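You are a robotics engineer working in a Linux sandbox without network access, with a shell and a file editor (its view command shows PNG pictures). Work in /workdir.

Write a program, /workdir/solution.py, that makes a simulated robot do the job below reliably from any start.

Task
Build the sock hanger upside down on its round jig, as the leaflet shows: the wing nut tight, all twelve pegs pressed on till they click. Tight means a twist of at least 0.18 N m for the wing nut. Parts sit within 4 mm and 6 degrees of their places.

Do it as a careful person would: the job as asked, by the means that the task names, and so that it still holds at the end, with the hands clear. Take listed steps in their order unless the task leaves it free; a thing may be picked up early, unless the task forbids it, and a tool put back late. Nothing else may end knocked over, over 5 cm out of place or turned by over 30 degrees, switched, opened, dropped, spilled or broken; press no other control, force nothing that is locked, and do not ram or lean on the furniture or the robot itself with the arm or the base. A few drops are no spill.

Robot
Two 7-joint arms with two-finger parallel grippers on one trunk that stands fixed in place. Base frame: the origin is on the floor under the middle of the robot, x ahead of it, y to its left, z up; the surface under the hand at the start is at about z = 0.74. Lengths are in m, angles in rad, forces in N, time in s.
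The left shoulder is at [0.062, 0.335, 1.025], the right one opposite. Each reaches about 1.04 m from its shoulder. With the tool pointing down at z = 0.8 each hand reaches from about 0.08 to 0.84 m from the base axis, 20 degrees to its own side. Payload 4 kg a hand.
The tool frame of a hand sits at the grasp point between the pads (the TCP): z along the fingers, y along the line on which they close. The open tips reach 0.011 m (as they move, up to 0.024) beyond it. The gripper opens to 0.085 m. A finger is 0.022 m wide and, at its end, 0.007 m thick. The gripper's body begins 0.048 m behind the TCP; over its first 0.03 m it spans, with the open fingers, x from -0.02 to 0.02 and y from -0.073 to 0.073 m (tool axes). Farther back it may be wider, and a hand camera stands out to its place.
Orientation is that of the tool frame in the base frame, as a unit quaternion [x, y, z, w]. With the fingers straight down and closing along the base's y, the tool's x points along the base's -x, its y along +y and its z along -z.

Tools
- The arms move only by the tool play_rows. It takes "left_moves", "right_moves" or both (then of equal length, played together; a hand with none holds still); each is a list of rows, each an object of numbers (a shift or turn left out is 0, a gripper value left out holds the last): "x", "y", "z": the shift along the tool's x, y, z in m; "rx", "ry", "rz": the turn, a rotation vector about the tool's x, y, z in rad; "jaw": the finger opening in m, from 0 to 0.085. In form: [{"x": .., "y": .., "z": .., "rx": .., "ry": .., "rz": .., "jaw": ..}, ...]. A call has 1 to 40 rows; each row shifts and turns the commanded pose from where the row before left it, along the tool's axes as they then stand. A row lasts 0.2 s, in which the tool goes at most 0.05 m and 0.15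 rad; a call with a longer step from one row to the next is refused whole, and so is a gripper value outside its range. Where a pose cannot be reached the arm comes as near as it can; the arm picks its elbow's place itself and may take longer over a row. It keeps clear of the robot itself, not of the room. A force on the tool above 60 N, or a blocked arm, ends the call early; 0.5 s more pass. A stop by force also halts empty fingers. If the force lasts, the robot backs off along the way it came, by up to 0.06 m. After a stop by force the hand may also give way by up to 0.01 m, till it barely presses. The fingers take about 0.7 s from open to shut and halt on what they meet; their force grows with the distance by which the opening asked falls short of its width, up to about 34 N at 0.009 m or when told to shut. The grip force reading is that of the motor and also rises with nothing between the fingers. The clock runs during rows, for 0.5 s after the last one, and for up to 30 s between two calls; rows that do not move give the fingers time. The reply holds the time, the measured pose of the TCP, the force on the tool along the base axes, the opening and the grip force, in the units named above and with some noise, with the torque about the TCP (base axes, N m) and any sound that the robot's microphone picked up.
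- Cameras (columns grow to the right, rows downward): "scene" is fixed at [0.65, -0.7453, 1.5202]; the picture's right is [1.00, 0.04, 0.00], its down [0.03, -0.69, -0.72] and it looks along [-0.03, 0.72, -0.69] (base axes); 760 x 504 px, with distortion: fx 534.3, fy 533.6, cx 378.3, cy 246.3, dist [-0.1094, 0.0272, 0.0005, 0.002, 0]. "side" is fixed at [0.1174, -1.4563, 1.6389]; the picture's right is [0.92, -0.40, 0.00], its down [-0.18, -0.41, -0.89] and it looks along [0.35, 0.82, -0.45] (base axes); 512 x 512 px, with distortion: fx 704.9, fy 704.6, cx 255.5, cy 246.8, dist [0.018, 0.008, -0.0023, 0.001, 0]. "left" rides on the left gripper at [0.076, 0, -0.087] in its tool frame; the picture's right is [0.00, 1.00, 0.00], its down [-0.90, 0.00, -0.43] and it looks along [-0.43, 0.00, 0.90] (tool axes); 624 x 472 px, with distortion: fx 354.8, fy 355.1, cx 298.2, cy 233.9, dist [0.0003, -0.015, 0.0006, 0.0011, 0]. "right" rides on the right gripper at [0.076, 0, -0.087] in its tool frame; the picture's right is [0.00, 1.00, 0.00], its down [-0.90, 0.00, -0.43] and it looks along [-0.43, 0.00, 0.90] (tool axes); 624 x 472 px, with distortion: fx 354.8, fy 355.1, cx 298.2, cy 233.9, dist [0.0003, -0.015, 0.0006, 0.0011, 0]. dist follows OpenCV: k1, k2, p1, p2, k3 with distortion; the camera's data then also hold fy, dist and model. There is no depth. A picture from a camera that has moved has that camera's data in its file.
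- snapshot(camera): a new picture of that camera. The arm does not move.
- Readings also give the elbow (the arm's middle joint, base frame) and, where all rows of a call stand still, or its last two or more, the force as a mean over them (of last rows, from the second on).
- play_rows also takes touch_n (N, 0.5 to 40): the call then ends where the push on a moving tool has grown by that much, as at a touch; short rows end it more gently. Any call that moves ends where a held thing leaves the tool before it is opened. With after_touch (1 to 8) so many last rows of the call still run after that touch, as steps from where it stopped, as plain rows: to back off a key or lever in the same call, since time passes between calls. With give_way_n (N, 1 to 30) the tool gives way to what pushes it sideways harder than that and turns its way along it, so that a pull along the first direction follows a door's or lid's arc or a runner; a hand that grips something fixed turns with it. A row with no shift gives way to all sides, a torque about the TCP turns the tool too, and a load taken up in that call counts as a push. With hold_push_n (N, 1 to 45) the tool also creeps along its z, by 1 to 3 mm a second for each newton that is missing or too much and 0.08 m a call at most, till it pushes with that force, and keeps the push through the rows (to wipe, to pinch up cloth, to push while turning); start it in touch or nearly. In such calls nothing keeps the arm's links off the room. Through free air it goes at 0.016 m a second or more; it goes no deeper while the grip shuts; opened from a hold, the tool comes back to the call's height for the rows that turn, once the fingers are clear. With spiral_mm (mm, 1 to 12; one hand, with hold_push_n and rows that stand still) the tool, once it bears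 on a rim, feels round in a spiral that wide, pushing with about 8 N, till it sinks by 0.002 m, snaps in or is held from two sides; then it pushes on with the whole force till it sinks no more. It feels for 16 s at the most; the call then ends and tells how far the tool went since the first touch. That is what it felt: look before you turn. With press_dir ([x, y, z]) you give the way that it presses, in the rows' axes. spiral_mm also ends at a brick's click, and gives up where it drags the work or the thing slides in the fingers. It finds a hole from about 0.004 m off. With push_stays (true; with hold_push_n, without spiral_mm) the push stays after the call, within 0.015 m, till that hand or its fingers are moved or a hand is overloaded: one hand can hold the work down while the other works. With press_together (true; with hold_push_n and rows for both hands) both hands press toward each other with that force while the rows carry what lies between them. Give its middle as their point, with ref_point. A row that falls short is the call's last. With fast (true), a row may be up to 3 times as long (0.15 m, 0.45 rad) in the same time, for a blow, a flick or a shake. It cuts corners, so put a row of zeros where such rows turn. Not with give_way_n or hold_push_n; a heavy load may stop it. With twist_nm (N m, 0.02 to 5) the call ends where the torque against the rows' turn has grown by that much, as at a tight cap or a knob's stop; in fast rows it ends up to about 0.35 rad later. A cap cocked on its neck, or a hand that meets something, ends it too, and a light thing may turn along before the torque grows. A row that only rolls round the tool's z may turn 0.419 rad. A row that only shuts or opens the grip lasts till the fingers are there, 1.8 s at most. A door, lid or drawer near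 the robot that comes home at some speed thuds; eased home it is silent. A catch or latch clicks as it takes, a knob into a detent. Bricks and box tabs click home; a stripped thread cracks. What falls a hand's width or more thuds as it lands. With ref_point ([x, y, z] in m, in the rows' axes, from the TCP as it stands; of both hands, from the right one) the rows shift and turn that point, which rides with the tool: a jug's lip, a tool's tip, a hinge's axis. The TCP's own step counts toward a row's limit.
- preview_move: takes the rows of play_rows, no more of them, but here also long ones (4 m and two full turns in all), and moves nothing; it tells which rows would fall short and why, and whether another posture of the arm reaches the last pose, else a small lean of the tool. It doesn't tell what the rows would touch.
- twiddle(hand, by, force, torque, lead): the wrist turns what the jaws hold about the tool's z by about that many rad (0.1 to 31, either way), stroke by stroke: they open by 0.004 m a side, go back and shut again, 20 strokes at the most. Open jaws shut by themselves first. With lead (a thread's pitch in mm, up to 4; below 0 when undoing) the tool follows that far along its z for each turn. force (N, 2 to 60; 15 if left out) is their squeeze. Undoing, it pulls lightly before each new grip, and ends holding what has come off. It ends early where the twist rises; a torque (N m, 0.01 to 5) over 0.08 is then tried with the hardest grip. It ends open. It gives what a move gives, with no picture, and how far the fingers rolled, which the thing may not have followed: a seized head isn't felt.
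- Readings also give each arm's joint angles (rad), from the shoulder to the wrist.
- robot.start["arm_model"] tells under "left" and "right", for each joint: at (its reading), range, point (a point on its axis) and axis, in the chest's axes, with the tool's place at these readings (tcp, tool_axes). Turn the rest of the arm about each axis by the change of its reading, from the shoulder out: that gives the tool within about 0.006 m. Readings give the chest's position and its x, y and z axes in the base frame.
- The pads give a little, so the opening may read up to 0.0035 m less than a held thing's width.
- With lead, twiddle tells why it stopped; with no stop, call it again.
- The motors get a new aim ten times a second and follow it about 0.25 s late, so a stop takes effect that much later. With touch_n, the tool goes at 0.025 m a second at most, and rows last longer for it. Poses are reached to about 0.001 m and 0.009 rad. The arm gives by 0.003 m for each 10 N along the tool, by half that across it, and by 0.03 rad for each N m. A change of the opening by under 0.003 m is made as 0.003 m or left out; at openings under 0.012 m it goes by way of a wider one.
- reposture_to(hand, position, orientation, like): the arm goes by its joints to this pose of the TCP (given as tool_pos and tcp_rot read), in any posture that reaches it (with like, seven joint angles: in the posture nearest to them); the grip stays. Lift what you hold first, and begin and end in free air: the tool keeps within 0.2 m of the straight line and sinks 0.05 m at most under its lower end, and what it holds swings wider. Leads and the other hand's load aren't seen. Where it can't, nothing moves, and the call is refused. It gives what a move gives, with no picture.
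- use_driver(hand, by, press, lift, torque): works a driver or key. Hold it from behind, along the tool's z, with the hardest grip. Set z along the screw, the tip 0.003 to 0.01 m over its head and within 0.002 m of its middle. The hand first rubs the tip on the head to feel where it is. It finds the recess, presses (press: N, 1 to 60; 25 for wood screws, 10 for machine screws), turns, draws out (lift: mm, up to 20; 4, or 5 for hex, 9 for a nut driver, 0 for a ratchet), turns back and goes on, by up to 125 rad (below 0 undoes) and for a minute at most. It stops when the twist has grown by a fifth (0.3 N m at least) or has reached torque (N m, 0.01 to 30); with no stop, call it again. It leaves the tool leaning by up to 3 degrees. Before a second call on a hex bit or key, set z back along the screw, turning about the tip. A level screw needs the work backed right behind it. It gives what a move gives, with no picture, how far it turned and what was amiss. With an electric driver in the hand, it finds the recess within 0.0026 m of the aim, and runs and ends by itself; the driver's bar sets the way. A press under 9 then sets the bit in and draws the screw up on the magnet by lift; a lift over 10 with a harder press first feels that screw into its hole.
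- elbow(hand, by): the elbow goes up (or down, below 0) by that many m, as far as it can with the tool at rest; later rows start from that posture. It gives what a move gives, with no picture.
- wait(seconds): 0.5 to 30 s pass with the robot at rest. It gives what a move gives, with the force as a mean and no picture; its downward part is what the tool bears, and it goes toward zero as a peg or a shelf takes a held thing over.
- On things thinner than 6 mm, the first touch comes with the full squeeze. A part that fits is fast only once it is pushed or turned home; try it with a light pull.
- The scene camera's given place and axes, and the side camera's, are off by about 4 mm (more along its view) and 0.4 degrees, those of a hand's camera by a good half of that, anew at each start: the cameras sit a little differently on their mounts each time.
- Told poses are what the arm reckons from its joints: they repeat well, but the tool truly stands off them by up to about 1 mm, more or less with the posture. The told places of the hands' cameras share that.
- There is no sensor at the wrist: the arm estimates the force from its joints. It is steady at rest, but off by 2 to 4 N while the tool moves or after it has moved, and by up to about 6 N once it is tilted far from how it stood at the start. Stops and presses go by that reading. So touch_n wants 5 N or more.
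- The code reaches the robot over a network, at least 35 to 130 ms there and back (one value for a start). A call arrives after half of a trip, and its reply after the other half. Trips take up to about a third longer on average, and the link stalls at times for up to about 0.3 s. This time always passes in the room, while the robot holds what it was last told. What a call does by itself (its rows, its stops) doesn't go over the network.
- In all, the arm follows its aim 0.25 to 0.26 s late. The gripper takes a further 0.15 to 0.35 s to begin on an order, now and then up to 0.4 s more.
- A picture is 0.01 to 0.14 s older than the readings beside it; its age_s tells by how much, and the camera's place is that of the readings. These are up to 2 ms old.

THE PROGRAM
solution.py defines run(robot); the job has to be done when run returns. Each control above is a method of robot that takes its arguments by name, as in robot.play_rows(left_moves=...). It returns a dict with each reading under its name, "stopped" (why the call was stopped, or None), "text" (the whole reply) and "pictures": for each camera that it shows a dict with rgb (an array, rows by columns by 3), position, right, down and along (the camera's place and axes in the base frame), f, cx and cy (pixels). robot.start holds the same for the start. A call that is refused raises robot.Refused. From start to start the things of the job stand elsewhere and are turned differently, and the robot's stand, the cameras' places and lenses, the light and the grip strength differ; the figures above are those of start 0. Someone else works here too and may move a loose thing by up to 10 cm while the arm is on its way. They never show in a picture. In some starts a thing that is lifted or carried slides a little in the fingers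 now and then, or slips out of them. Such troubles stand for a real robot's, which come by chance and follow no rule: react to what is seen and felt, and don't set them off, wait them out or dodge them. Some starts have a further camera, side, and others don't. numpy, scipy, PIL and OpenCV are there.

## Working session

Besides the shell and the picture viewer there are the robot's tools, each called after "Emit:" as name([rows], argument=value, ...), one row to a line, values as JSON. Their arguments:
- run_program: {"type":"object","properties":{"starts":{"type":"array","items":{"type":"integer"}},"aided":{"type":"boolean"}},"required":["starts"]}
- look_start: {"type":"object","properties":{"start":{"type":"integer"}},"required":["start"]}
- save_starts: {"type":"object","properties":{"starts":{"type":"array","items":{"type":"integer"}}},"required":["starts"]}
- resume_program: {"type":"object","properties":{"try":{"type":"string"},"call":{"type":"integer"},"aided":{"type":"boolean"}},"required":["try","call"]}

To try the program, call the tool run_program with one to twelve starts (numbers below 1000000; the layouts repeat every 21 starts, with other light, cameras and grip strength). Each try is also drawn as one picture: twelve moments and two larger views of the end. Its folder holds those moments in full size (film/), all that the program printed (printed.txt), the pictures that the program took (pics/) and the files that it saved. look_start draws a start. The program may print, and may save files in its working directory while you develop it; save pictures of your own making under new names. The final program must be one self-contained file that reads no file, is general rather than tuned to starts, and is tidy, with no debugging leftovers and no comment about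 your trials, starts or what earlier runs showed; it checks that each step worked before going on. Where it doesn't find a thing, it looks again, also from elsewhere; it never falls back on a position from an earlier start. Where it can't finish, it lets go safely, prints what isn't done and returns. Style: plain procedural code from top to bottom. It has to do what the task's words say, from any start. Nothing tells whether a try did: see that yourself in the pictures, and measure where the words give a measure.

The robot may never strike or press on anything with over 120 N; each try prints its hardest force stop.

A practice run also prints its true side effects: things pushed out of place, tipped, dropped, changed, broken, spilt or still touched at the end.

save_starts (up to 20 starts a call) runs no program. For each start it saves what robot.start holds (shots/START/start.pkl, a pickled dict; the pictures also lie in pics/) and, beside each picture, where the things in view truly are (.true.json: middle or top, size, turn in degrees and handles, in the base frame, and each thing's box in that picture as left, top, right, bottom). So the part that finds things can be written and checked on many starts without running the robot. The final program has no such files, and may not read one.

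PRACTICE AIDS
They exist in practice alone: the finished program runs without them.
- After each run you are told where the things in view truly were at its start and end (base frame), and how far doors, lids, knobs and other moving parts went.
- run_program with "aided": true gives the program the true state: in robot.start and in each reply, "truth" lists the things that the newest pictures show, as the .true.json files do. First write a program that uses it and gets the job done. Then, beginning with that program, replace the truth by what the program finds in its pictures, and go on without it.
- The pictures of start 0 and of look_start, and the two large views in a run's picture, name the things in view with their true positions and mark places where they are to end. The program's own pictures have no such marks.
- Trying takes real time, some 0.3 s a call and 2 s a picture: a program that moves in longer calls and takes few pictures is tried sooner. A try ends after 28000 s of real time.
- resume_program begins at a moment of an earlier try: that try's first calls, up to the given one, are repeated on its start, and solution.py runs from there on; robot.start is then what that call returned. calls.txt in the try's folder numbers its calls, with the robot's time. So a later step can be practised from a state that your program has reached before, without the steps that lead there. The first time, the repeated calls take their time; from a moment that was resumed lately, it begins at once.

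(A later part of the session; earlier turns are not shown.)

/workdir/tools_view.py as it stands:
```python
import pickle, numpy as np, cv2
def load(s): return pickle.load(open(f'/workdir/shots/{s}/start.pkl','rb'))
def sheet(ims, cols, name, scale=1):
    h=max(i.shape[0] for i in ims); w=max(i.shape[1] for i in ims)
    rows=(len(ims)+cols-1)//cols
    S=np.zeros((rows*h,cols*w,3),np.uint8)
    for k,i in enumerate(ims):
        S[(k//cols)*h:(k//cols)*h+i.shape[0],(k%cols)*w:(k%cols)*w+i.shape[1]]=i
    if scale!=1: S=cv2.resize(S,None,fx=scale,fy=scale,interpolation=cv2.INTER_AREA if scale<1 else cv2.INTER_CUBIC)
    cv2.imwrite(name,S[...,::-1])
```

View /workdir/tmp/a.png

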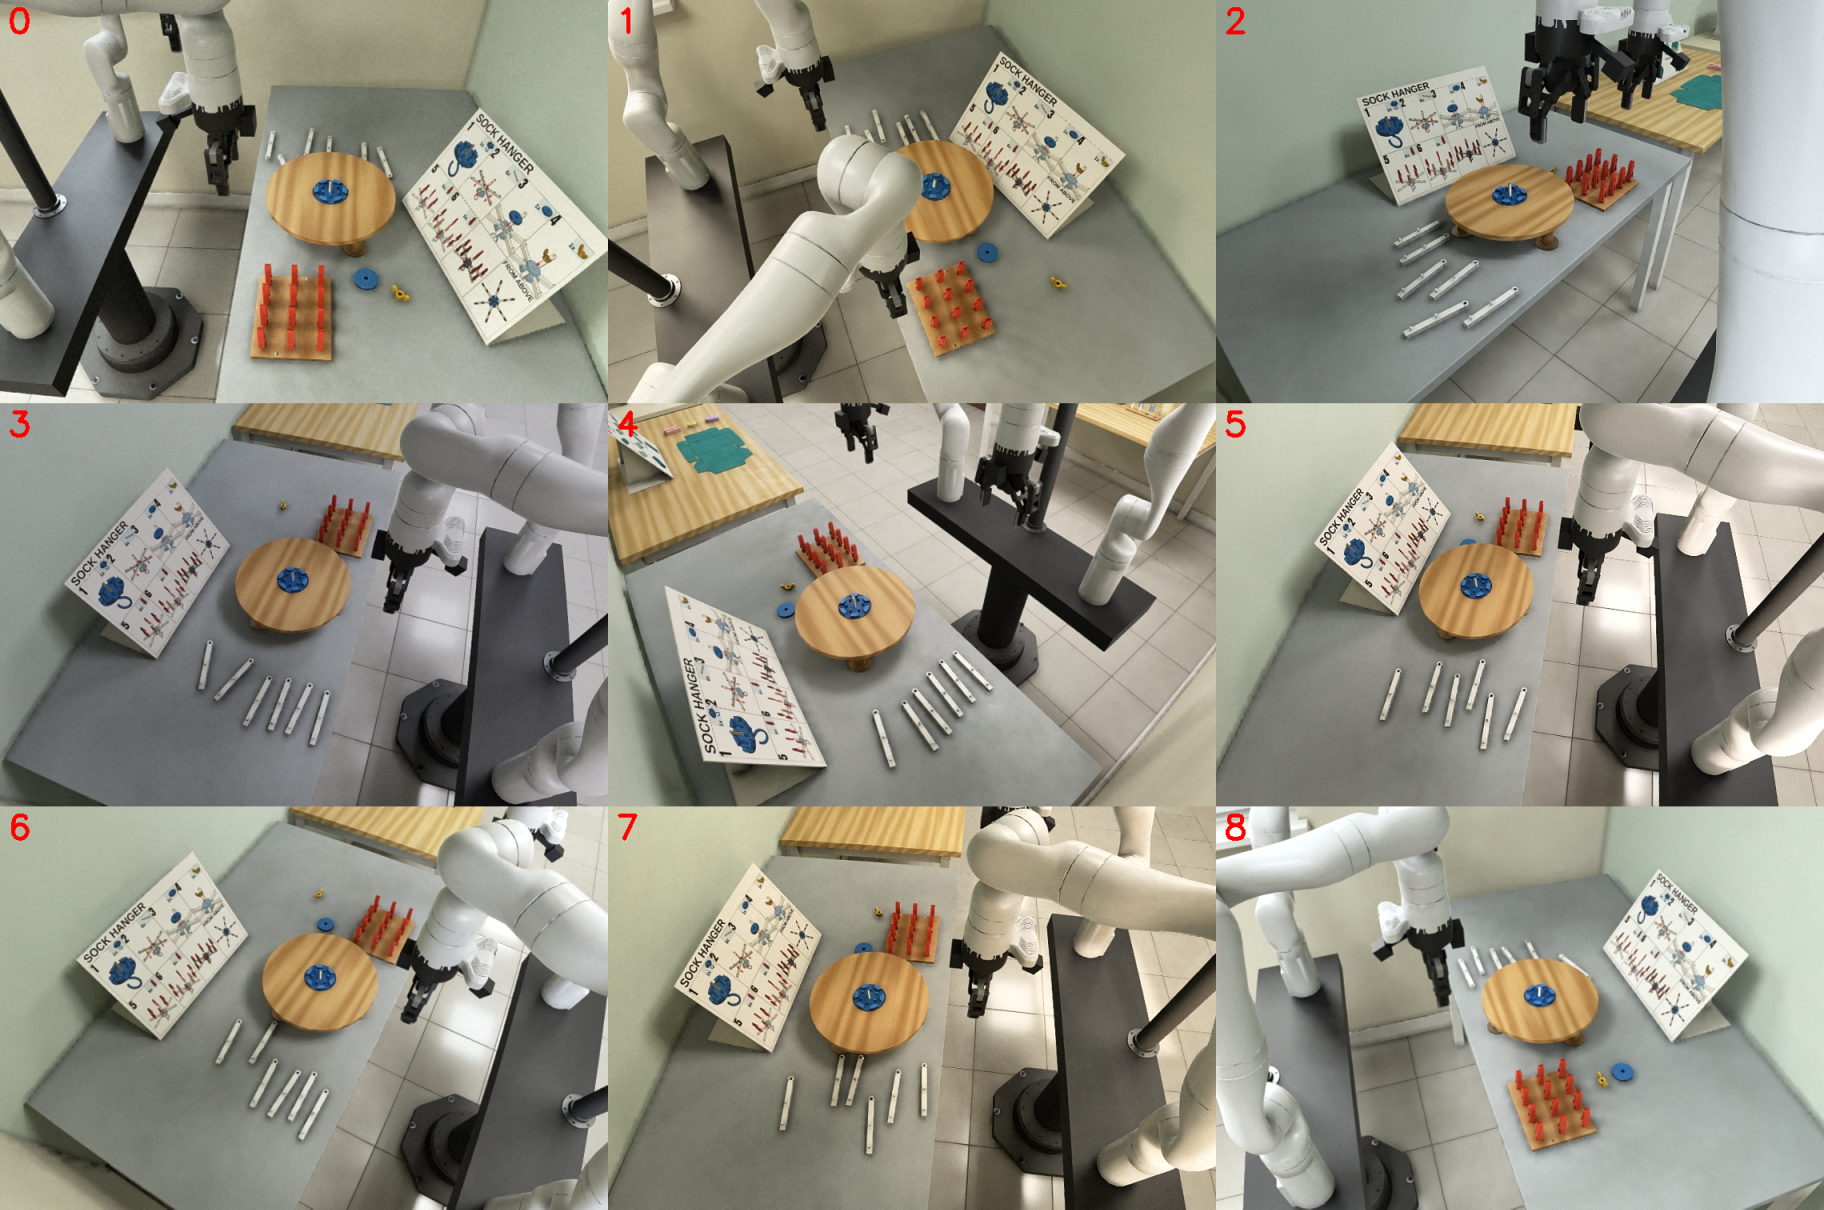

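View /workdir/tmp/b.png

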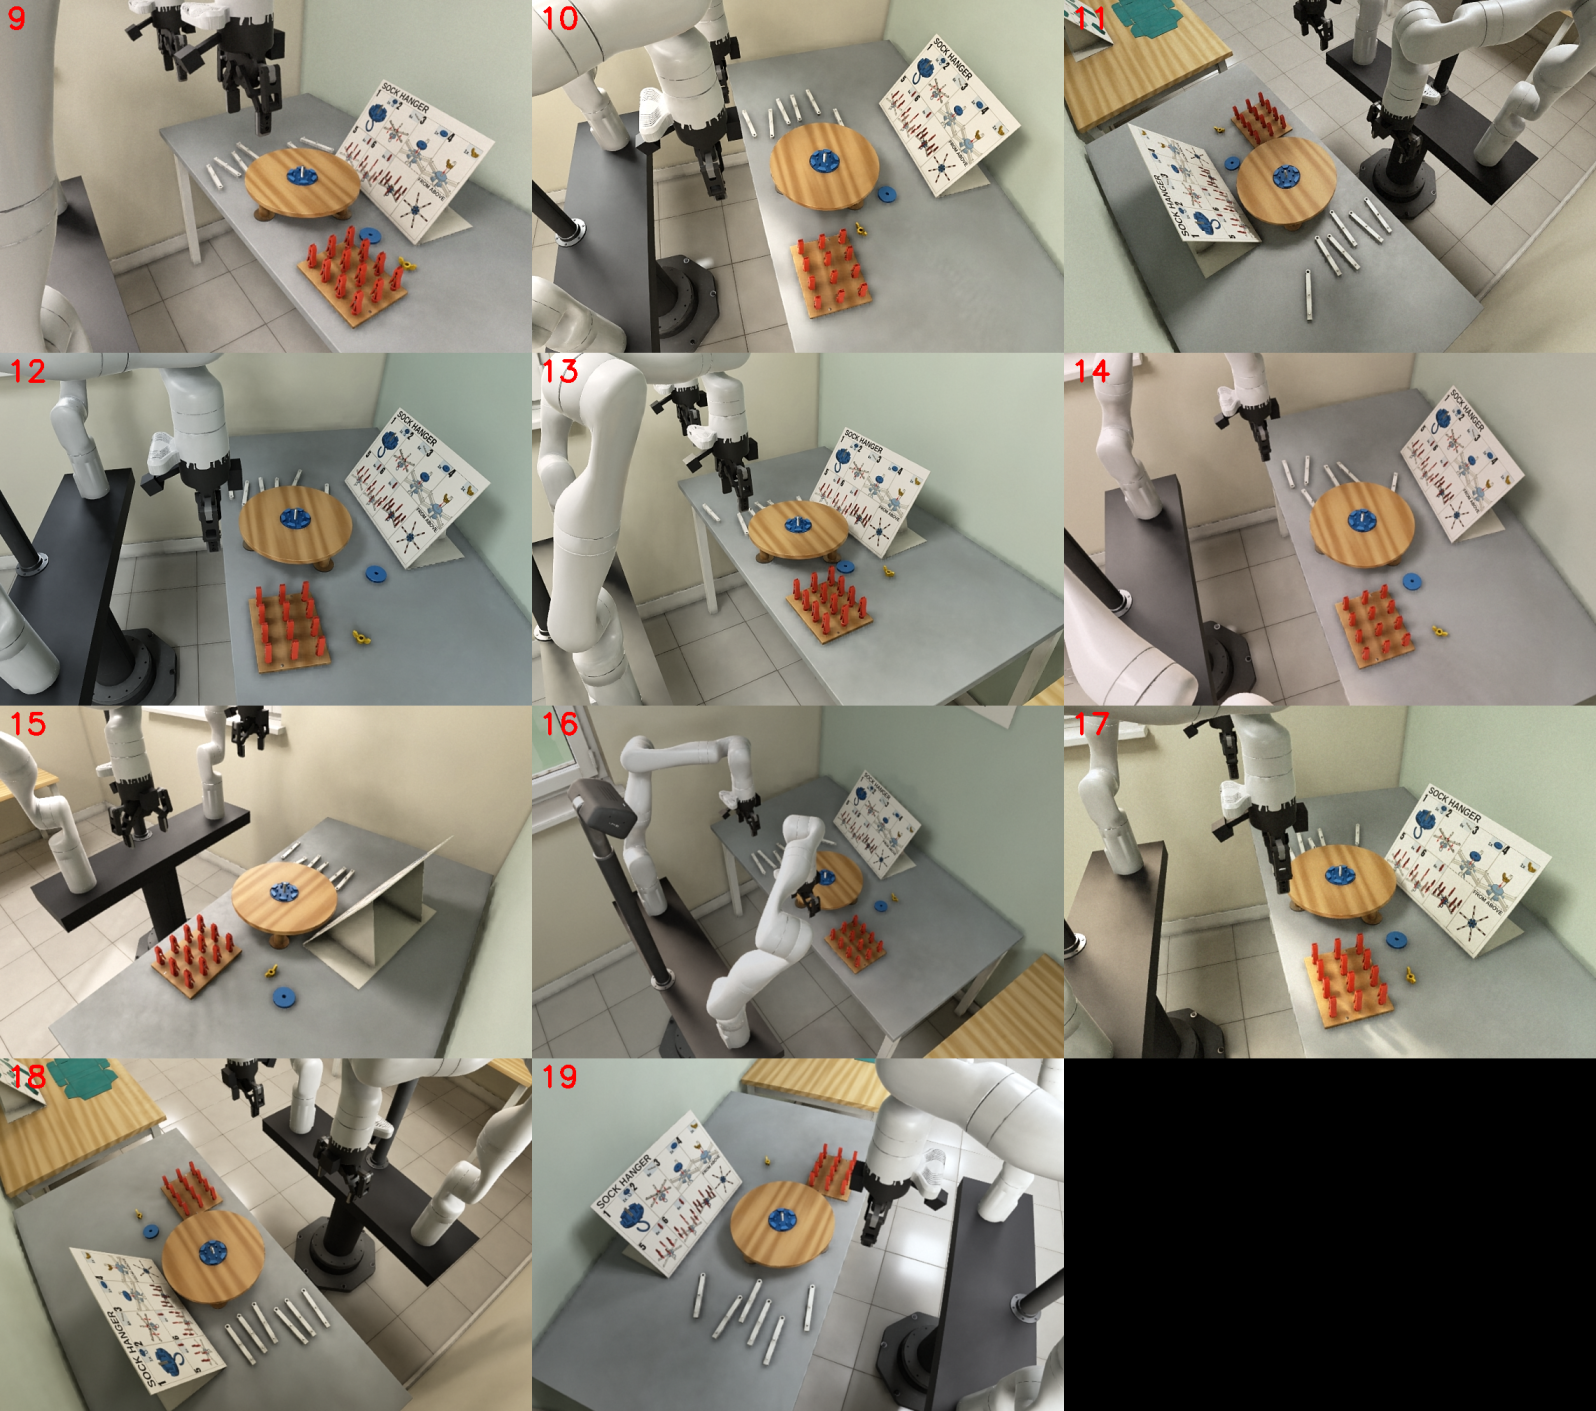

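View /workdir/tmp/c.png

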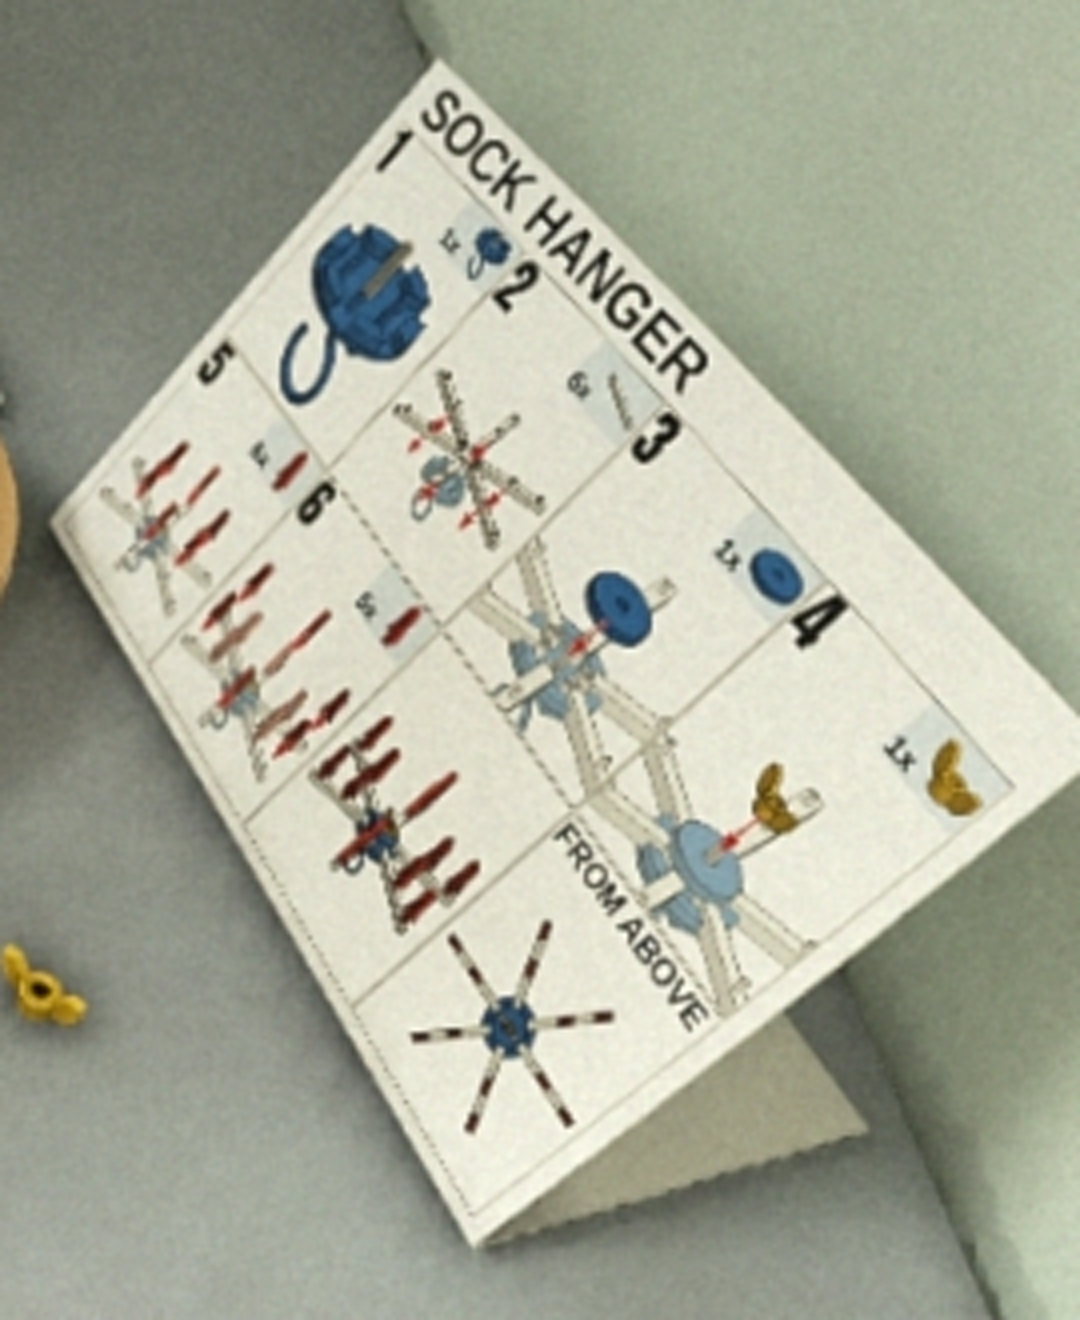

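```bash
cd /workdir; python3 -c "
import json,glob
for s in range(20):
    T={}
    for f in glob.glob(f'shots/{s}/pics/*.true.json'):
        d=json.load(open(f))
        for t in d['things']:
            T[(t['name'],tuple(t.get('centre',t.get('top',[]))))]=t
    print('start',s, [k for k in d if k not in('things','time_s')])
    names=sorted(set(k[0] for k in T))
    for n in names:
        L=[t for k,t in T.items() if k[0]==n]
        if n=='hanger peg': print('  ',n,len(L),L[0]['centre'],L[-1]['centre'],set(t['yaw'] for t in L))
        else: print('  ',n,[(t['centre'][:2],t['yaw']) for t in L], L[0]['size'],L[0]['foot_top_z'])
"
```

```text
start 0 []
   hanger arm [([0.512, 0.276], 88.0), ([0.567, 0.162], 110.0), ([0.628, 0.293], 83.0), ([0.686, 0.256], 86.0), ([0.845, 0.206], 98.0), ([0.788, 0.226], 87.0)] [0.136, 0.014, 0.021] [0.74, 0.761]
   hanger peg 9 [0.555, -0.218, 0.784] [0.665, -0.218, 0.784] {-90.0}
   hub cover [([0.765, -0.194], -100.0)] [0.054, 0.054, 0.009] [0.74, 0.749]
start 1 []
   hanger arm [([0.53, 0.277], 83.0), ([0.592, 0.237], 93.0), ([0.631, 0.308], 84.0), ([0.688, 0.231], 87.0), ([0.723, 0.25], 89.0), ([0.778, 0.25], 89.0)] [0.136, 0.014, 0.021] [0.74, 0.761]
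   hanger peg 9 [0.555, -0.218, 0.784] [0.665, -0.218, 0.784] {-90.0}
   hub cover [([0.759, -0.192], -67.0)] [0.054, 0.054, 0.009] [0.74, 0.749]
start 2 []
   hanger arm [([0.518, 0.228], 86.0), ([0.573, 0.322], 78.0), ([0.628, 0.229], 94.0), ([0.68, 0.275], 96.0), ([0.812, 0.186], 87.0), ([0.754, 0.213], 88.0)] [0.136, 0.014, 0.021] [0.74, 0.761]
   hanger peg 9 [0.555, -0.218, 0.784] [0.665, -0.218, 0.784] {-90.0}
   hub cover [([0.838, -0.168], -75.0)] [0.054, 0.054, 0.009] [0.74, 0.749]
start 3 []
   hanger arm [([0.515, 0.312], 90.0), ([0.568, 0.305], 83.0), ([0.616, 0.309], 89.0), ([0.67, 0.318], 83.0), ([0.831, 0.271], 105.0), ([0.745, 0.285], 70.0)] [0.136, 0.014, 0.021] [0.74, 0.761]
   hanger peg 9 [0.555, -0.218, 0.784] [0.665, -0.218, 0.784] {-90.0}
   hub cover [([0.737, -0.178], -65.0)] [0.054, 0.054, 0.009] [0.74, 0.749]
start 4 []
   hanger arm [([0.539, 0.296], 90.0), ([0.589, 0.294], 85.0), ([0.636, 0.302], 85.0), ([0.687, 0.317], 89.0), ([0.73, 0.326], 85.0), ([0.811, 0.302], 72.0)] [0.136, 0.014, 0.021] [0.74, 0.761]
   hanger peg 9 [0.555, -0.218, 0.784] [0.665, -0.218, 0.784] {-90.0}
   hub cover [([0.82, -0.169], -90.0)] [0.054, 0.054, 0.009] [0.74, 0.749]
start 5 []
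   hanger arm [([0.526, 0.302], 80.0), ([0.59, 0.331], 93.0), ([0.637, 0.245], 86.0), ([0.684, 0.295], 93.0), ([0.743, 0.271], 89.0), ([0.841, 0.308], 90.0)] [0.136, 0.014, 0.021] [0.74, 0.761]
   hanger peg 9 [0.555, -0.218, 0.784] [0.665, -0.218, 0.784] {-90.0}
   hub cover [([0.763, -0.203], -103.0)] [0.054, 0.054, 0.009] [0.74, 0.749]
start 6 []
   hanger arm [([0.54, 0.313], 89.0), ([0.584, 0.286], 91.0), ([0.627, 0.301], 86.0), ([0.684, 0.302], 94.0), ([0.825, 0.249], 97.0), ([0.744, 0.207], 91.0)] [0.136, 0.014, 0.021] [0.74, 0.761]
   hanger peg 9 [0.555, -0.218, 0.784] [0.665, -0.218, 0.784] {-90.0}
   hub cover [([0.782, -0.238], -96.0)] [0.054, 0.054, 0.009] [0.74, 0.749]
start 7 []
   hanger arm [([0.518, 0.2], 96.0), ([0.587, 0.227], 90.0), ([0.633, 0.304], 98.0), ([0.69, 0.199], 87.0), ([0.732, 0.205], 93.0), ([0.843, 0.28], 96.0)] [0.136, 0.014, 0.021] [0.74, 0.761]
   hanger peg 9 [0.555, -0.218, 0.784] [0.665, -0.218, 0.784] {-90.0}
   hub cover [([0.75, -0.22], -110.0)] [0.054, 0.054, 0.009] [0.74, 0.749]
start 8 []
   hanger arm [([0.535, 0.233], 93.0), ([0.581, 0.279], 89.0), ([0.638, 0.25], 90.0), ([0.684, 0.248], 99.0), ([0.856, 0.159], 109.0), ([0.758, 0.259], 89.0)] [0.136, 0.014, 0.021] [0.74, 0.761]
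   hanger peg 9 [0.555, -0.218, 0.784] [0.665, -0.218, 0.784] {-90.0}
   hub cover [([0.819, -0.248], -72.0)] [0.054, 0.054, 0.009] [0.74, 0.749]
start 9 []
   hanger arm [([0.524, 0.225], 82.0), ([0.581, 0.253], 100.0), ([0.631, 0.256], 84.0), ([0.685, 0.302], 95.0), ([0.833, 0.213], 88.0), ([0.914, 0.219], 109.0)] [0.136, 0.014, 0.021] [0.74, 0.761]
   hanger peg 9 [0.555, -0.218, 0.784] [0.665, -0.218, 0.784] {-90.0}
   hub cover [([0.746, -0.212], -94.0)] [0.054, 0.054, 0.009] [0.74, 0.749]
start 10 []
   hanger arm [([0.512, 0.281], 97.0), ([0.584, 0.262], 81.0), ([0.637, 0.308], 94.0), ([0.685, 0.314], 87.0), ([0.811, 0.203], 88.0), ([0.752, 0.328], 92.0)] [0.136, 0.014, 0.021] [0.74, 0.761]
   hanger peg 9 [0.555, -0.218, 0.784] [0.665, -0.218, 0.784] {-90.0}
   hub cover [([0.846, -0.107], -73.0)] [0.054, 0.054, 0.009] [0.74, 0.749]
start 11 []
   hanger arm [([0.524, 0.25], 83.0), ([0.579, 0.256], 96.0), ([0.636, 0.216], 85.0), ([0.684, 0.273], 92.0), ([0.726, 0.254], 82.0), ([0.836, 0.307], 55.0)] [0.136, 0.014, 0.021] [0.74, 0.761]
   hanger peg 9 [0.555, -0.218, 0.784] [0.665, -0.218, 0.784] {-90.0}
   hub cover [([0.783, -0.205], -119.0)] [0.054, 0.054, 0.009] [0.74, 0.749]
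start 12 []
   hanger arm [([0.522, 0.28], 91.0), ([0.57, 0.233], 79.0), ([0.627, 0.244], 88.0), ([0.674, 0.235], 79.0), ([0.831, 0.179], 74.0), ([0.75, 0.278], 64.0)] [0.136, 0.014, 0.021] [0.74, 0.761]
   hanger peg 9 [0.555, -0.218, 0.784] [0.665, -0.218, 0.784] {-90.0}
   hub cover [([0.873, -0.161], -80.0)] [0.054, 0.054, 0.009] [0.74, 0.749]
start 13 []
   hanger arm [([0.511, 0.324], 93.0), ([0.581, 0.201], 79.0), ([0.637, 0.213], 86.0), ([0.686, 0.241], 96.0), ([0.732, 0.228], 97.0), ([0.82, 0.202], 76.0)] [0.136, 0.014, 0.021] [0.74, 0.761]
   hanger peg 9 [0.555, -0.218, 0.784] [0.665, -0.218, 0.784] {-90.0}
   hub cover [([0.753, -0.165], -89.0)] [0.054, 0.054, 0.009] [0.74, 0.749]
start 14 []
   hanger arm [([0.542, 0.323], 88.0), ([0.582, 0.169], 101.0), ([0.609, 0.32], 71.0), ([0.683, 0.252], 96.0), ([0.862, 0.148], 59.0), ([0.742, 0.255], 107.0)] [0.136, 0.014, 0.021] [0.74, 0.761]
   hanger peg 9 [0.555, -0.218, 0.784] [0.665, -0.218, 0.784] {-90.0}
   hub cover [([0.766, -0.198], -98.0)] [0.054, 0.054, 0.009] [0.74, 0.749]
start 15 []
   hanger arm [([0.514, 0.293], 95.0), ([0.578, 0.218], 79.0), ([0.627, 0.262], 94.0), ([0.666, 0.241], 88.0), ([0.731, 0.251], 86.0), ([0.767, 0.257], 91.0)] [0.136, 0.014, 0.021] [0.74, 0.761]
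   hanger peg 9 [0.555, -0.218, 0.784] [0.665, -0.218, 0.784] {-90.0}
   hub cover [([0.859, -0.24], -87.0)] [0.054, 0.054, 0.009] [0.74, 0.749]
start 16 []
   hanger arm [([0.534, 0.286], 82.0), ([0.58, 0.286], 93.0), ([0.625, 0.242], 81.0), ([0.682, 0.277], 98.0), ([0.731, 0.205], 85.0), ([0.861, 0.24], 121.0)] [0.136, 0.014, 0.021] [0.74, 0.761]
   hanger peg 9 [0.555, -0.218, 0.784] [0.665, -0.218, 0.784] {-90.0}
   hub cover [([0.822, -0.205], -99.0)] [0.054, 0.054, 0.009] [0.74, 0.749]
start 17 []
   hanger arm [([0.534, 0.227], 80.0), ([0.592, 0.249], 94.0), ([0.637, 0.293], 85.0), ([0.674, 0.249], 91.0), ([0.715, 0.302], 84.0), ([0.846, 0.299], 69.0)] [0.136, 0.014, 0.021] [0.74, 0.761]
   hanger peg 9 [0.555, -0.218, 0.784] [0.665, -0.218, 0.784] {-90.0}
   hub cover [([0.775, -0.2], -103.0)] [0.054, 0.054, 0.009] [0.74, 0.749]
start 18 []
   hanger arm [([0.529, 0.298], 84.0), ([0.584, 0.292], 90.0), ([0.621, 0.295], 94.0), ([0.675, 0.243], 83.0), ([0.723, 0.246], 91.0), ([0.768, 0.252], 91.0)] [0.136, 0.014, 0.021] [0.74, 0.761]
   hanger peg 9 [0.555, -0.218, 0.784] [0.665, -0.218, 0.784] {-90.0}
   hub cover [([0.801, -0.237], -90.0)] [0.054, 0.054, 0.009] [0.74, 0.749]
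start 19 []
   hanger arm [([0.528, 0.202], 102.0), ([0.585, 0.319], 92.0), ([0.64, 0.288], 89.0), ([0.689, 0.24], 90.0), ([0.832, 0.277], 109.0), ([0.728, 0.305], 82.0)] [0.136, 0.014, 0.021] [0.74, 0.761]
   hanger peg 9 [0.555, -0.218, 0.784] [0.665, -0.218, 0.784] {-90.0}
   hub cover [([0.838, -0.097], -70.0)] [0.054, 0.054, 0.009] [0.74, 0.749]
```

```bash
cd /workdir; cat > lib0.py <<'EOF'
import numpy as np, cv2, pickle, time
from scipy.spatial.transform import Rotation as Rot
S={}
def note(r):
    for h in('left','right'):
        if h+'_tool_pos' in r:
            S[h]=(np.array(r[h+'_tool_pos'],float),Rot.from_quat(r[h+'_tcp_rot']).as_matrix())
    S['last']=r
    return r
def down(yaw=0.0,pitch=0.0):
    return Rot.from_euler('z',yaw).as_matrix()@Rot.from_euler('y',-pitch).as_matrix()@np.diag([-1.,1,-1])
def rows_to(p0,R0,p1,R1,step=0.045,turn=0.14,jaw=None):
    rv=Rot.from_matrix(R0.T@R1).as_rotvec()
    n=int(max(1,np.ceil(np.linalg.norm(p1-p0)/step),np.ceil(np.linalg.norm(rv)/turn)))
    rows=[];R=R0
    for i in range(n):
        d=R.T@(p1-p0)/n
        row=dict(x=d[0],y=d[1],z=d[2],rx=rv[0]/n,ry=rv[1]/n,rz=rv[2]/n)
        if jaw is not None: row['jaw']=jaw
        rows.append({k:float(v) for k,v in row.items()})
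        R=R@Rot.from_rotvec(rv/n).as_matrix()
    return rows
def go(robot,h,p,R=None,jaw=None,step=0.045,**kw):
    p0,R0=S[h]
    if R is None:R=R0
    rows=rows_to(p0,R0,np.array(p,float),R,step=step,jaw=jaw)
    for i in range(0,len(rows),40):
        r=note(robot.play_rows(**{h+'_moves':rows[i:i+40]},**kw))
    e=S[h][0]-p
    print(h,'->',np.round(p,4),'err',np.round(e*1000,1),np.round(Rot.from_matrix(R.T@S[h][1]).as_rotvec(),4),'F',r[h+'_force'],'open',r[h+'_opening'],r['stopped'],'t',r['time'],list(r.get('pictures',{})))
    return r
N=[0]
def snap(robot,c,tag=''):
    r=note(robot.snapshot(camera=c))
    d=dict(r['pictures'][c]); d['read']={k:v for k,v in r.items() if k!='pictures'}
    pickle.dump(d,open(f'shot_{N[0]:02d}_{tag}.pkl','wb')); N[0]+=1
    return d
EOF
cat lib0.py > solution.py; cat >> solution.py <<'EOF'
def run(robot):
    note(robot.start)
    print([a for a in dir(robot) if not a.startswith('_')])
    print(robot.start.get('truth'))
    r=go(robot,'left',[0.45,0.3,1.1],down())
    print(r['text'])
    go(robot,'right',[0.70,0.0,0.98],down(0,0.5))
    d=snap(robot,'right','leaflet'); print(d['read']['text']); print(d['read'].get('truth'))
    go(robot,'right',[0.78,0.07,0.95],down(0,0.5))
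    snap(robot,'right','leaflet')
    go(robot,'right',[0.78,-0.12,0.95],down(0,0.5))
    snap(robot,'right','leaflet')
    go(robot,'right',[0.66,0.0,1.0],down())
    snap(robot,'right','hub')
    go(robot,'right',[0.67,0.0,0.90],down())
    snap(robot,'right','hub')
    go(robot,'right',[0.72,0.0,0.90],down())
    snap(robot,'right','hub')
    go(robot,'right',[0.74,0.0,0.89],down(0,-0.3))
    snap(robot,'right','hub')
    go(robot,'right',[0.74,-0.2,0.95],down())
    go(robot,'right',[0.76,-0.2,0.84],down())
    snap(robot,'right','cover')
    go(robot,'right',[0.80,-0.23,0.78],down())
    snap(robot,'right','nut')
    go(robot,'right',[0.76,-0.2,0.88],down())
    go(robot,'right',[0.58,-0.29,0.87],down())
    snap(robot,'right','pegs')
    go(robot,'right',[0.58,-0.29,0.87],down(np.pi/2))
    snap(robot,'right','pegs')
    go(robot,'right',[0.51,-0.29,0.87],down(0,0.6))
    go(robot,'right',[0.51,-0.29,0.80],down(0,0.6))
    snap(robot,'right','pegs')
    go(robot,'right',[0.50,-0.29,1.0],down())
    go(robot,'left',[0.62,0.28,0.9],down())
    snap(robot,'left','arms')
    go(robot,'left',[0.62,0.29,0.79],down())
    snap(robot,'left','arms')
    go(robot,'left',[0.62,0.29,0.79],down(-np.pi/2))
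    snap(robot,'left','arms')
    go(robot,'left',[0.62,0.29,0.9],down(0))
    go(robot,'left',[0.50,0.28,0.9],down(0,0.6))
    go(robot,'left',[0.50,0.28,0.79],down(0,0.6))
    snap(robot,'left','arms')
    go(robot,'left',[0.50,0.28,0.95],down(0))
EOF
```

```text
(no output)
```

Emit:
run_program(starts=[0], aided=true)

```text
start 0: the program ran to its end; ended at 47 s after 40 calls; force stops 0; side effects: none; picture: runs/002_start0/film.png
truly, at the start (base frame, m): hanger arm middle [0.512, 0.276, 0.75], turned 88.0 degrees; hanger arm middle [0.567, 0.162, 0.75], turned 110.0 degrees; hanger arm middle [0.628, 0.293, 0.75], turned 83.0 degrees; hanger arm middle [0.686, 0.256, 0.75], turned 86.0 degrees; hanger arm middle [0.845, 0.206, 0.75], turned 98.0 degrees; hanger arm middle [0.788, 0.226, 0.75], turned 87.0 degrees; hub cover middle [0.765, -0.194, 0.744], turned -100.0 degrees; hanger peg middle [0.555, -0.218, 0.784], turned -90.0 degrees; hanger peg middle [0.555, -0.266, 0.784], turned -90.0 degrees; hanger peg middle [0.555, -0.314, 0.784], turned -90.0 degrees; hanger peg middle [0.555, -0.362, 0.784], turned -90.0 degrees; hanger peg middle [0.61, -0.218, 0.784], turned -90.0 degrees; hanger peg middle [0.61, -0.266, 0.784], turned -90.0 degrees; hanger peg middle [0.61, -0.314, 0.784], turned -90.0 degrees; hanger peg middle [0.61, -0.362, 0.784], turned -90.0 degrees; hanger peg middle [0.665, -0.218, 0.784], turned -90.0 degrees
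truly, at the end (base frame, m): hanger arm middle [0.512, 0.276, 0.75], turned 88.0 degrees; hanger arm middle [0.567, 0.162, 0.75], turned 110.0 degrees; hanger arm middle [0.628, 0.293, 0.75], turned 83.0 degrees; hanger arm middle [0.686, 0.256, 0.75], turned 86.0 degrees; hanger arm middle [0.845, 0.206, 0.75], turned 98.0 degrees; hanger arm middle [0.788, 0.226, 0.75], turned 87.0 degrees; hub cover middle [0.765, -0.194, 0.744], turned -100.0 degrees; hanger peg middle [0.555, -0.218, 0.784], turned -90.0 degrees; hanger peg middle [0.555, -0.266, 0.784], turned -90.0 degrees; hanger peg middle [0.555, -0.314, 0.784], turned -90.0 degrees; hanger peg middle [0.555, -0.362, 0.784], turned -90.0 degrees; hanger peg middle [0.61, -0.218, 0.784], turned -90.0 degrees; hanger peg middle [0.61, -0.266, 0.784], turned -90.0 degrees; hanger peg middle [0.61, -0.314, 0.784], turned -90.0 degrees; hanger peg middle [0.61, -0.362, 0.784], turned -90.0 degrees; hanger peg middle [0.665, -0.218, 0.784], turned -90.0 degrees
0.0851 None t 5.9 []
right -> [ 0.78 -0.12  0.95] err [ 0.5  0.  -0.1] [-0.0039 -0.0055  0.001 ] F [-2.1, 0.1, -1.7] open 0.0851 None t 7.7 []
right -> [0.66 0.   1.  ] err [ 5.4 -6.4 -2.7] [-0.004 -0.026  0.   ] F [0.5, 1.5, -0.2] open 0.0851 None t 9.9 []
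right -> [0.67 0.   0.9 ] err [ 0.4 -0.7  0.5] [0.006 0.    0.   ] F [0.2, 0.7, 2.5] open 0.0851 None t 11.4 []
right -> [0.72 0.   0.9 ] err [-27.1  -0.9  -1. ] [ 0.002 -0.006 -0.002] F [-0.4, -0.4, 0.7] open 0.0851 None t 12.8 []
right -> [0.74 0.   0.89] err [-47.3  -2.    8.4] [-0.0017 -0.304  -0.0023] F [-0.1, 0.7, 0.9] open 0.0851 None t 14.0 []
right -> [ 0.74 -0.2   0.95] err [-0.6 -0.2 -0.7] [-0.008  0.004 -0.004] F [-0.8, 0.7, 0.6] open 0.0851 None t 15.8 []
right -> [ 0.76 -0.2   0.84] err [ 1.7 -0.6  1.7] [ 0.008 -0.004  0.006] F [0.7, 0.3, 0.1] open 0.0851 None t 17.8 []
right -> [ 0.8  -0.23  0.78] err [-17.3  11.   22.3] [-0.004 -0.004 -0.004] F [-1.8, 0.4, 0.7] open 0.0851 None t 19.4 []
right -> [ 0.76 -0.2   0.88] err [ 0.2  0.2 -1.7] [ 0.006 -0.006  0.006] F [0.4, -0.6, 0.5] open 0.0851 None t 21.4 []
right -> [ 0.58 -0.29  0.87] err [0.5 0.7 0.8] [ 0.002  0.004 -0.004] F [0.0, -1.4, 0.2] open 0.0851 None t 24.2 []
right -> [ 0.58 -0.29  0.87] err [-0.5  0.4  0.1] [-0.0014 -0.0014  0.639 ] F [0.3, -1.6, 0.6] open 0.0851 None t 27.8 []
right -> [ 0.51 -0.29  0.87] err [-0.8 -0.2  0.2] [-0.0019 -0.003   0.0006] F [-1.5, -0.3, -1.4] open 0.0851 None t 30.2 []
right -> [ 0.51 -0.29  0.8 ] err [ 0.  -0.2  0. ] [-0.0013  0.0052  0.0025] F [-1.6, -0.6, -1.0] open 0.0851 None t 31.2 []
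right -> [ 0.5  -0.29  1.  ] err [-0.3  0.9  0. ] [ 0.004 -0.002 -0.002] F [-0.1, 0.0, -0.1] open 0.0851 None t 33.2 []
left -> [0.62 0.28 0.9 ] err [-0.8  2.   0.3] [0.002 0.    0.   ] F [1.3, -0.1, 1.7] open 0.0851 None t 35.8 []
left -> [0.62 0.29 0.79] err [ 0.   0.2 -0.1] [0.002 0.    0.   ] F [-0.7, 2.0, 1.3] open 0.0851 None t 37.3 []
left -> [0.62 0.29 0.79] err [-0.2  1.3 -1.3] [-0.0014  0.0072 -0.7473] F [0.3, 1.3, 1.1] open 0.0851 None t 40.7 []
left -> [0.62 0.29 0.9 ] err [ 0.2 -0.2  0.5] [ 0.    -0.002 -0.008] F [0.4, 0.7, 1.0] open 0.0851 None t 42.6 []
left -> [0.5  0.28 0.9 ] err [-0.2  1.1  0.3] [ 0.0038 -0.0011 -0.0012] F [1.7, 3.0, 0.7] open 0.0851 None t 44.3 []
left -> [0.5  0.28 0.79] err [-0.7 -0.7 -0.5] [ 0.0013  0.0052 -0.0025] F [0.2, 3.2, 1.0] open 0.0851 None t 45.5 []
left -> [0.5  0.28 0.95] err [ 0.  -0.5  0.8] [-0.004  0.002  0.006] F [0.8, 1.0, -0.5] open 0.0851 None t 47.4 []
```

```bash
cd /workdir; ls runs/002_start0 runs/002_start0/pics; head -c 5000 runs/002_start0/printed.txt | cut -c1-600; cat runs/002_start0/calls.txt | head -20
```

```text
runs/002_start0:
calls.txt
film
film.png
pics
printed.txt
shot_00_leaflet.pkl
shot_01_leaflet.pkl
shot_02_leaflet.pkl
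shot_03_hub.pkl
shot_04_hub.pkl
shot_05_hub.pkl
shot_06_hub.pkl
shot_07_cover.pkl
shot_08_nut.pkl
shot_09_pegs.pkl
shot_10_pegs.pkl
shot_11_pegs.pkl
shot_12_arms.pkl
shot_13_arms.pkl
shot_14_arms.pkl
shot_15_arms.pkl
solution.py

runs/002_start0/pics:
000_left.json
000_left.png
000_right.json
000_right.png
000_scene.json
000_scene.png
000_side.json
000_side.png
003_right.json
003_right.png
006_right.json
006_right.png
008_right.json
008_right.png
010_right.json
010_right.png
013_right.json
013_right.png
015_right.json
015_right.png
017_right.json
017_right.png
021_right.json
021_right.png
023_right.json
023_right.png
027_right.json
027_right.png
029_right.json
029_right.png
033_right.json
033_right.png
037_left.json
037_left.png
039_left.json
039_left.png
041_left.json
041_left.png
046_left.json
046_left.png
['Refused', 'start']
[{'name': 'hanger arm', 'centre': [0.512, 0.276, 0.75], 'size': [0.136, 0.014, 0.021], 'yaw': 88.0, 'tilt': 0, 'foot_top_z': [0.74, 0.761]}, {'name': 'hanger arm', 'centre': [0.567, 0.162, 0.75], 'size': [0.136, 0.014, 0.021], 'yaw': 110.0, 'tilt': 0, 'foot_top_z': [0.74, 0.761]}, {'name': 'hanger arm', 'centre': [0.628, 0.293, 0.75], 'size': [0.136, 0.014, 0.021], 'yaw': 83.0, 'tilt': 0, 'foot_top_z': [0.74, 0.761]}, {'name': 'hanger arm', 'centre': [0.686, 0.256, 0.75], 'size': [0.136, 0.014, 0.021], 'yaw': 86.0, 'tilt': 0, 'foot_top_z': [0.74, 0.761]}, {'name': 'hanger arm', 'centre': [0.84
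left -> [0.45 0.3  1.1 ] err [-0.1 -1.3  0.3] [ 0.    -0.002  0.002] F [-0.4, 1.2, -0.2] open 0.0851 None t 2.4 []
time: 2.4
left_tool_pos: [0.4499, 0.2987, 1.1003]
left_tcp_rot: [0.001, 1.0, 0.0, 0.001]
left_force: [-0.4, 1.2, -0.2]
left_moment: [-0.18, -0.11, -0.17]
left_opening: 0.0851
left_finger_force: 0.0
left_joint angles: [-0.005, 0.188, -0.101, 1.473, 0.019, 1.478, 3.047]
left_elbow: [0.1381, 0.3359, 1.4378]
right_tool_pos: [0.5016, -0.2087, 1.0589]
right_tcp_rot: [0.0, 1.0, 0.0, 0.0]
right_force: [-0.4, -0.1, -0.8]
right_moment: [0.03, -0.09, 0.0]
right_opening: 0.0851
right_finger_force: 0.1
right_joint angles: [-0.215, 0.463, -0.777, 1.354, 0.319, 1.454, 2.597]
right_elbow: [0.238, -0.3761, 1.403]
left joints allow a turn about the tool's z of: [0.0, -6.283]
chest position: [0.0001, 0.0001, 1.0249]
chest axes: [[1.0, 0.0, 0.0], [0.0, 1.0, 0.0], [0.0, 0.0, 1.0]]
right -> [0.7  0.   0.98] err [ 0.5 -0.3  0.2] [ 0.0019  0.0071 -0.0005] F [-0.8, 0.6, 0.0] open 0.0851 None t 4.4 []
taken
[{'name': 'hanger arm', 'centre': [0.512, 0.276, 0.75], 'size': [0.136, 0.014, 0.021], 'yaw': 88.0, 'tilt': 0, 'foot_top_z': [0.74, 0.761]}, {'name': 'hanger arm', 'centre': [0.567, 0.162, 0.75], 'size': [0.136, 0.014, 0.021], 'yaw': 110.0, 'tilt': 0, 'foot_top_z': [0.74, 0.761]}, {'name': 'hanger arm', 'centre': [0.628, 0.293, 0.75], 'size': [0.136, 0.014, 0.021], 'yaw': 83.0, 'tilt': 0, 'foot_top_z': [0.74, 0.761]}, {'name': 'hanger arm', 'centre': [0.686, 0.256, 0.75], 'size': [0.136, 0.014, 0.021], 'yaw': 86.0, 'tilt': 0, 'foot_top_z': [0.74, 0.761]}, {'name': 'hanger arm', 'centre': [0.84
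1 2.4 s play_rows
2 4.4 s play_rows
3 4.5 s snapshot
4 5.9 s play_rows
5 6.0 s snapshot
6 7.7 s play_rows
7 7.8 s snapshot
8 9.9 s play_rows
9 10.1 s snapshot
10 11.4 s play_rows
11 11.6 s snapshot
12 12.8 s play_rows
13 12.9 s snapshot
14 14.0 s play_rows
15 14.1 s snapshot
16 15.8 s play_rows
17 17.8 s play_rows
18 17.9 s snapshot
19 19.4 s play_rows
20 19.5 s snapshot
```

```bash
cd /workdir; grep -- '->' runs/002_start0/printed.txt | cut -c1-200 | head -8; python3 -c "
from tools_view import *
import glob
fs=sorted(glob.glob('runs/002_start0/shot*.pkl'))
ims=[pickle.load(open(f,'rb'))['rgb'] for f in fs]
sheet(ims[:4],2,'tmp/a.png',1.5); sheet(ims[4:8],2,'tmp/b.png',1.5); sheet(ims[8:12],2,'tmp/c.png',1.5); sheet(ims[12:],2,'tmp/d.png',1.5)
d=pickle.load(open(fs[3],'rb')); print({k:v for k,v in d.items() if k not in('rgb','read')}); print({k:v for k,v in d['read'].items() if k!='truth'})
"
```

```text
left -> [0.45 0.3  1.1 ] err [-0.1 -1.3  0.3] [ 0.    -0.002  0.002] F [-0.4, 1.2, -0.2] open 0.0851 None t 2.4 []
right -> [0.7  0.   0.98] err [ 0.5 -0.3  0.2] [ 0.0019  0.0071 -0.0005] F [-0.8, 0.6, 0.0] open 0.0851 None t 4.4 []
right -> [0.78 0.07 0.95] err [-0.8  0.7  0.4] [ 0.0005 -0.003   0.0019] F [-1.8, -0.8, -0.3] open 0.0851 None t 5.9 []
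right -> [ 0.78 -0.12  0.95] err [ 0.5  0.  -0.1] [-0.0039 -0.0055  0.001 ] F [-2.1, 0.1, -1.7] open 0.0851 None t 7.7 []
right -> [0.66 0.   1.  ] err [ 5.4 -6.4 -2.7] [-0.004 -0.026  0.   ] F [0.5, 1.5, -0.2] open 0.0851 None t 9.9 []
right -> [0.67 0.   0.9 ] err [ 0.4 -0.7  0.5] [0.006 0.    0.   ] F [0.2, 0.7, 2.5] open 0.0851 None t 11.4 []
right -> [0.72 0.   0.9 ] err [-27.1  -0.9  -1. ] [ 0.002 -0.006 -0.002] F [-0.4, -0.4, 0.7] open 0.0851 None t 12.8 []
right -> [0.74 0.   0.89] err [-47.3  -2.    8.4] [-0.0017 -0.304  -0.0023] F [-0.1, 0.7, 0.9] open 0.0851 None t 14.0 []
{'position': array([ 0.5874, -0.0066,  1.0821]), 'right': array([-0.0013,  1.    ,  0.0019]), 'down': array([8.913e-01, 2.000e-04, 4.534e-01]), 'along': array([ 0.4534,  0.0023, -0.8913]), 'f': 354.8, 'cx': 298.2, 'cy': 233.9, 'fy': 355.1, 'dist': array([ 0.0003, -0.015 ,  0.0006,  0.0011,  0.    ]), 'model': 'radial', 'age_s': 0.097}
{'stopped': None, 'text': 'taken', 'taken': ''}
```

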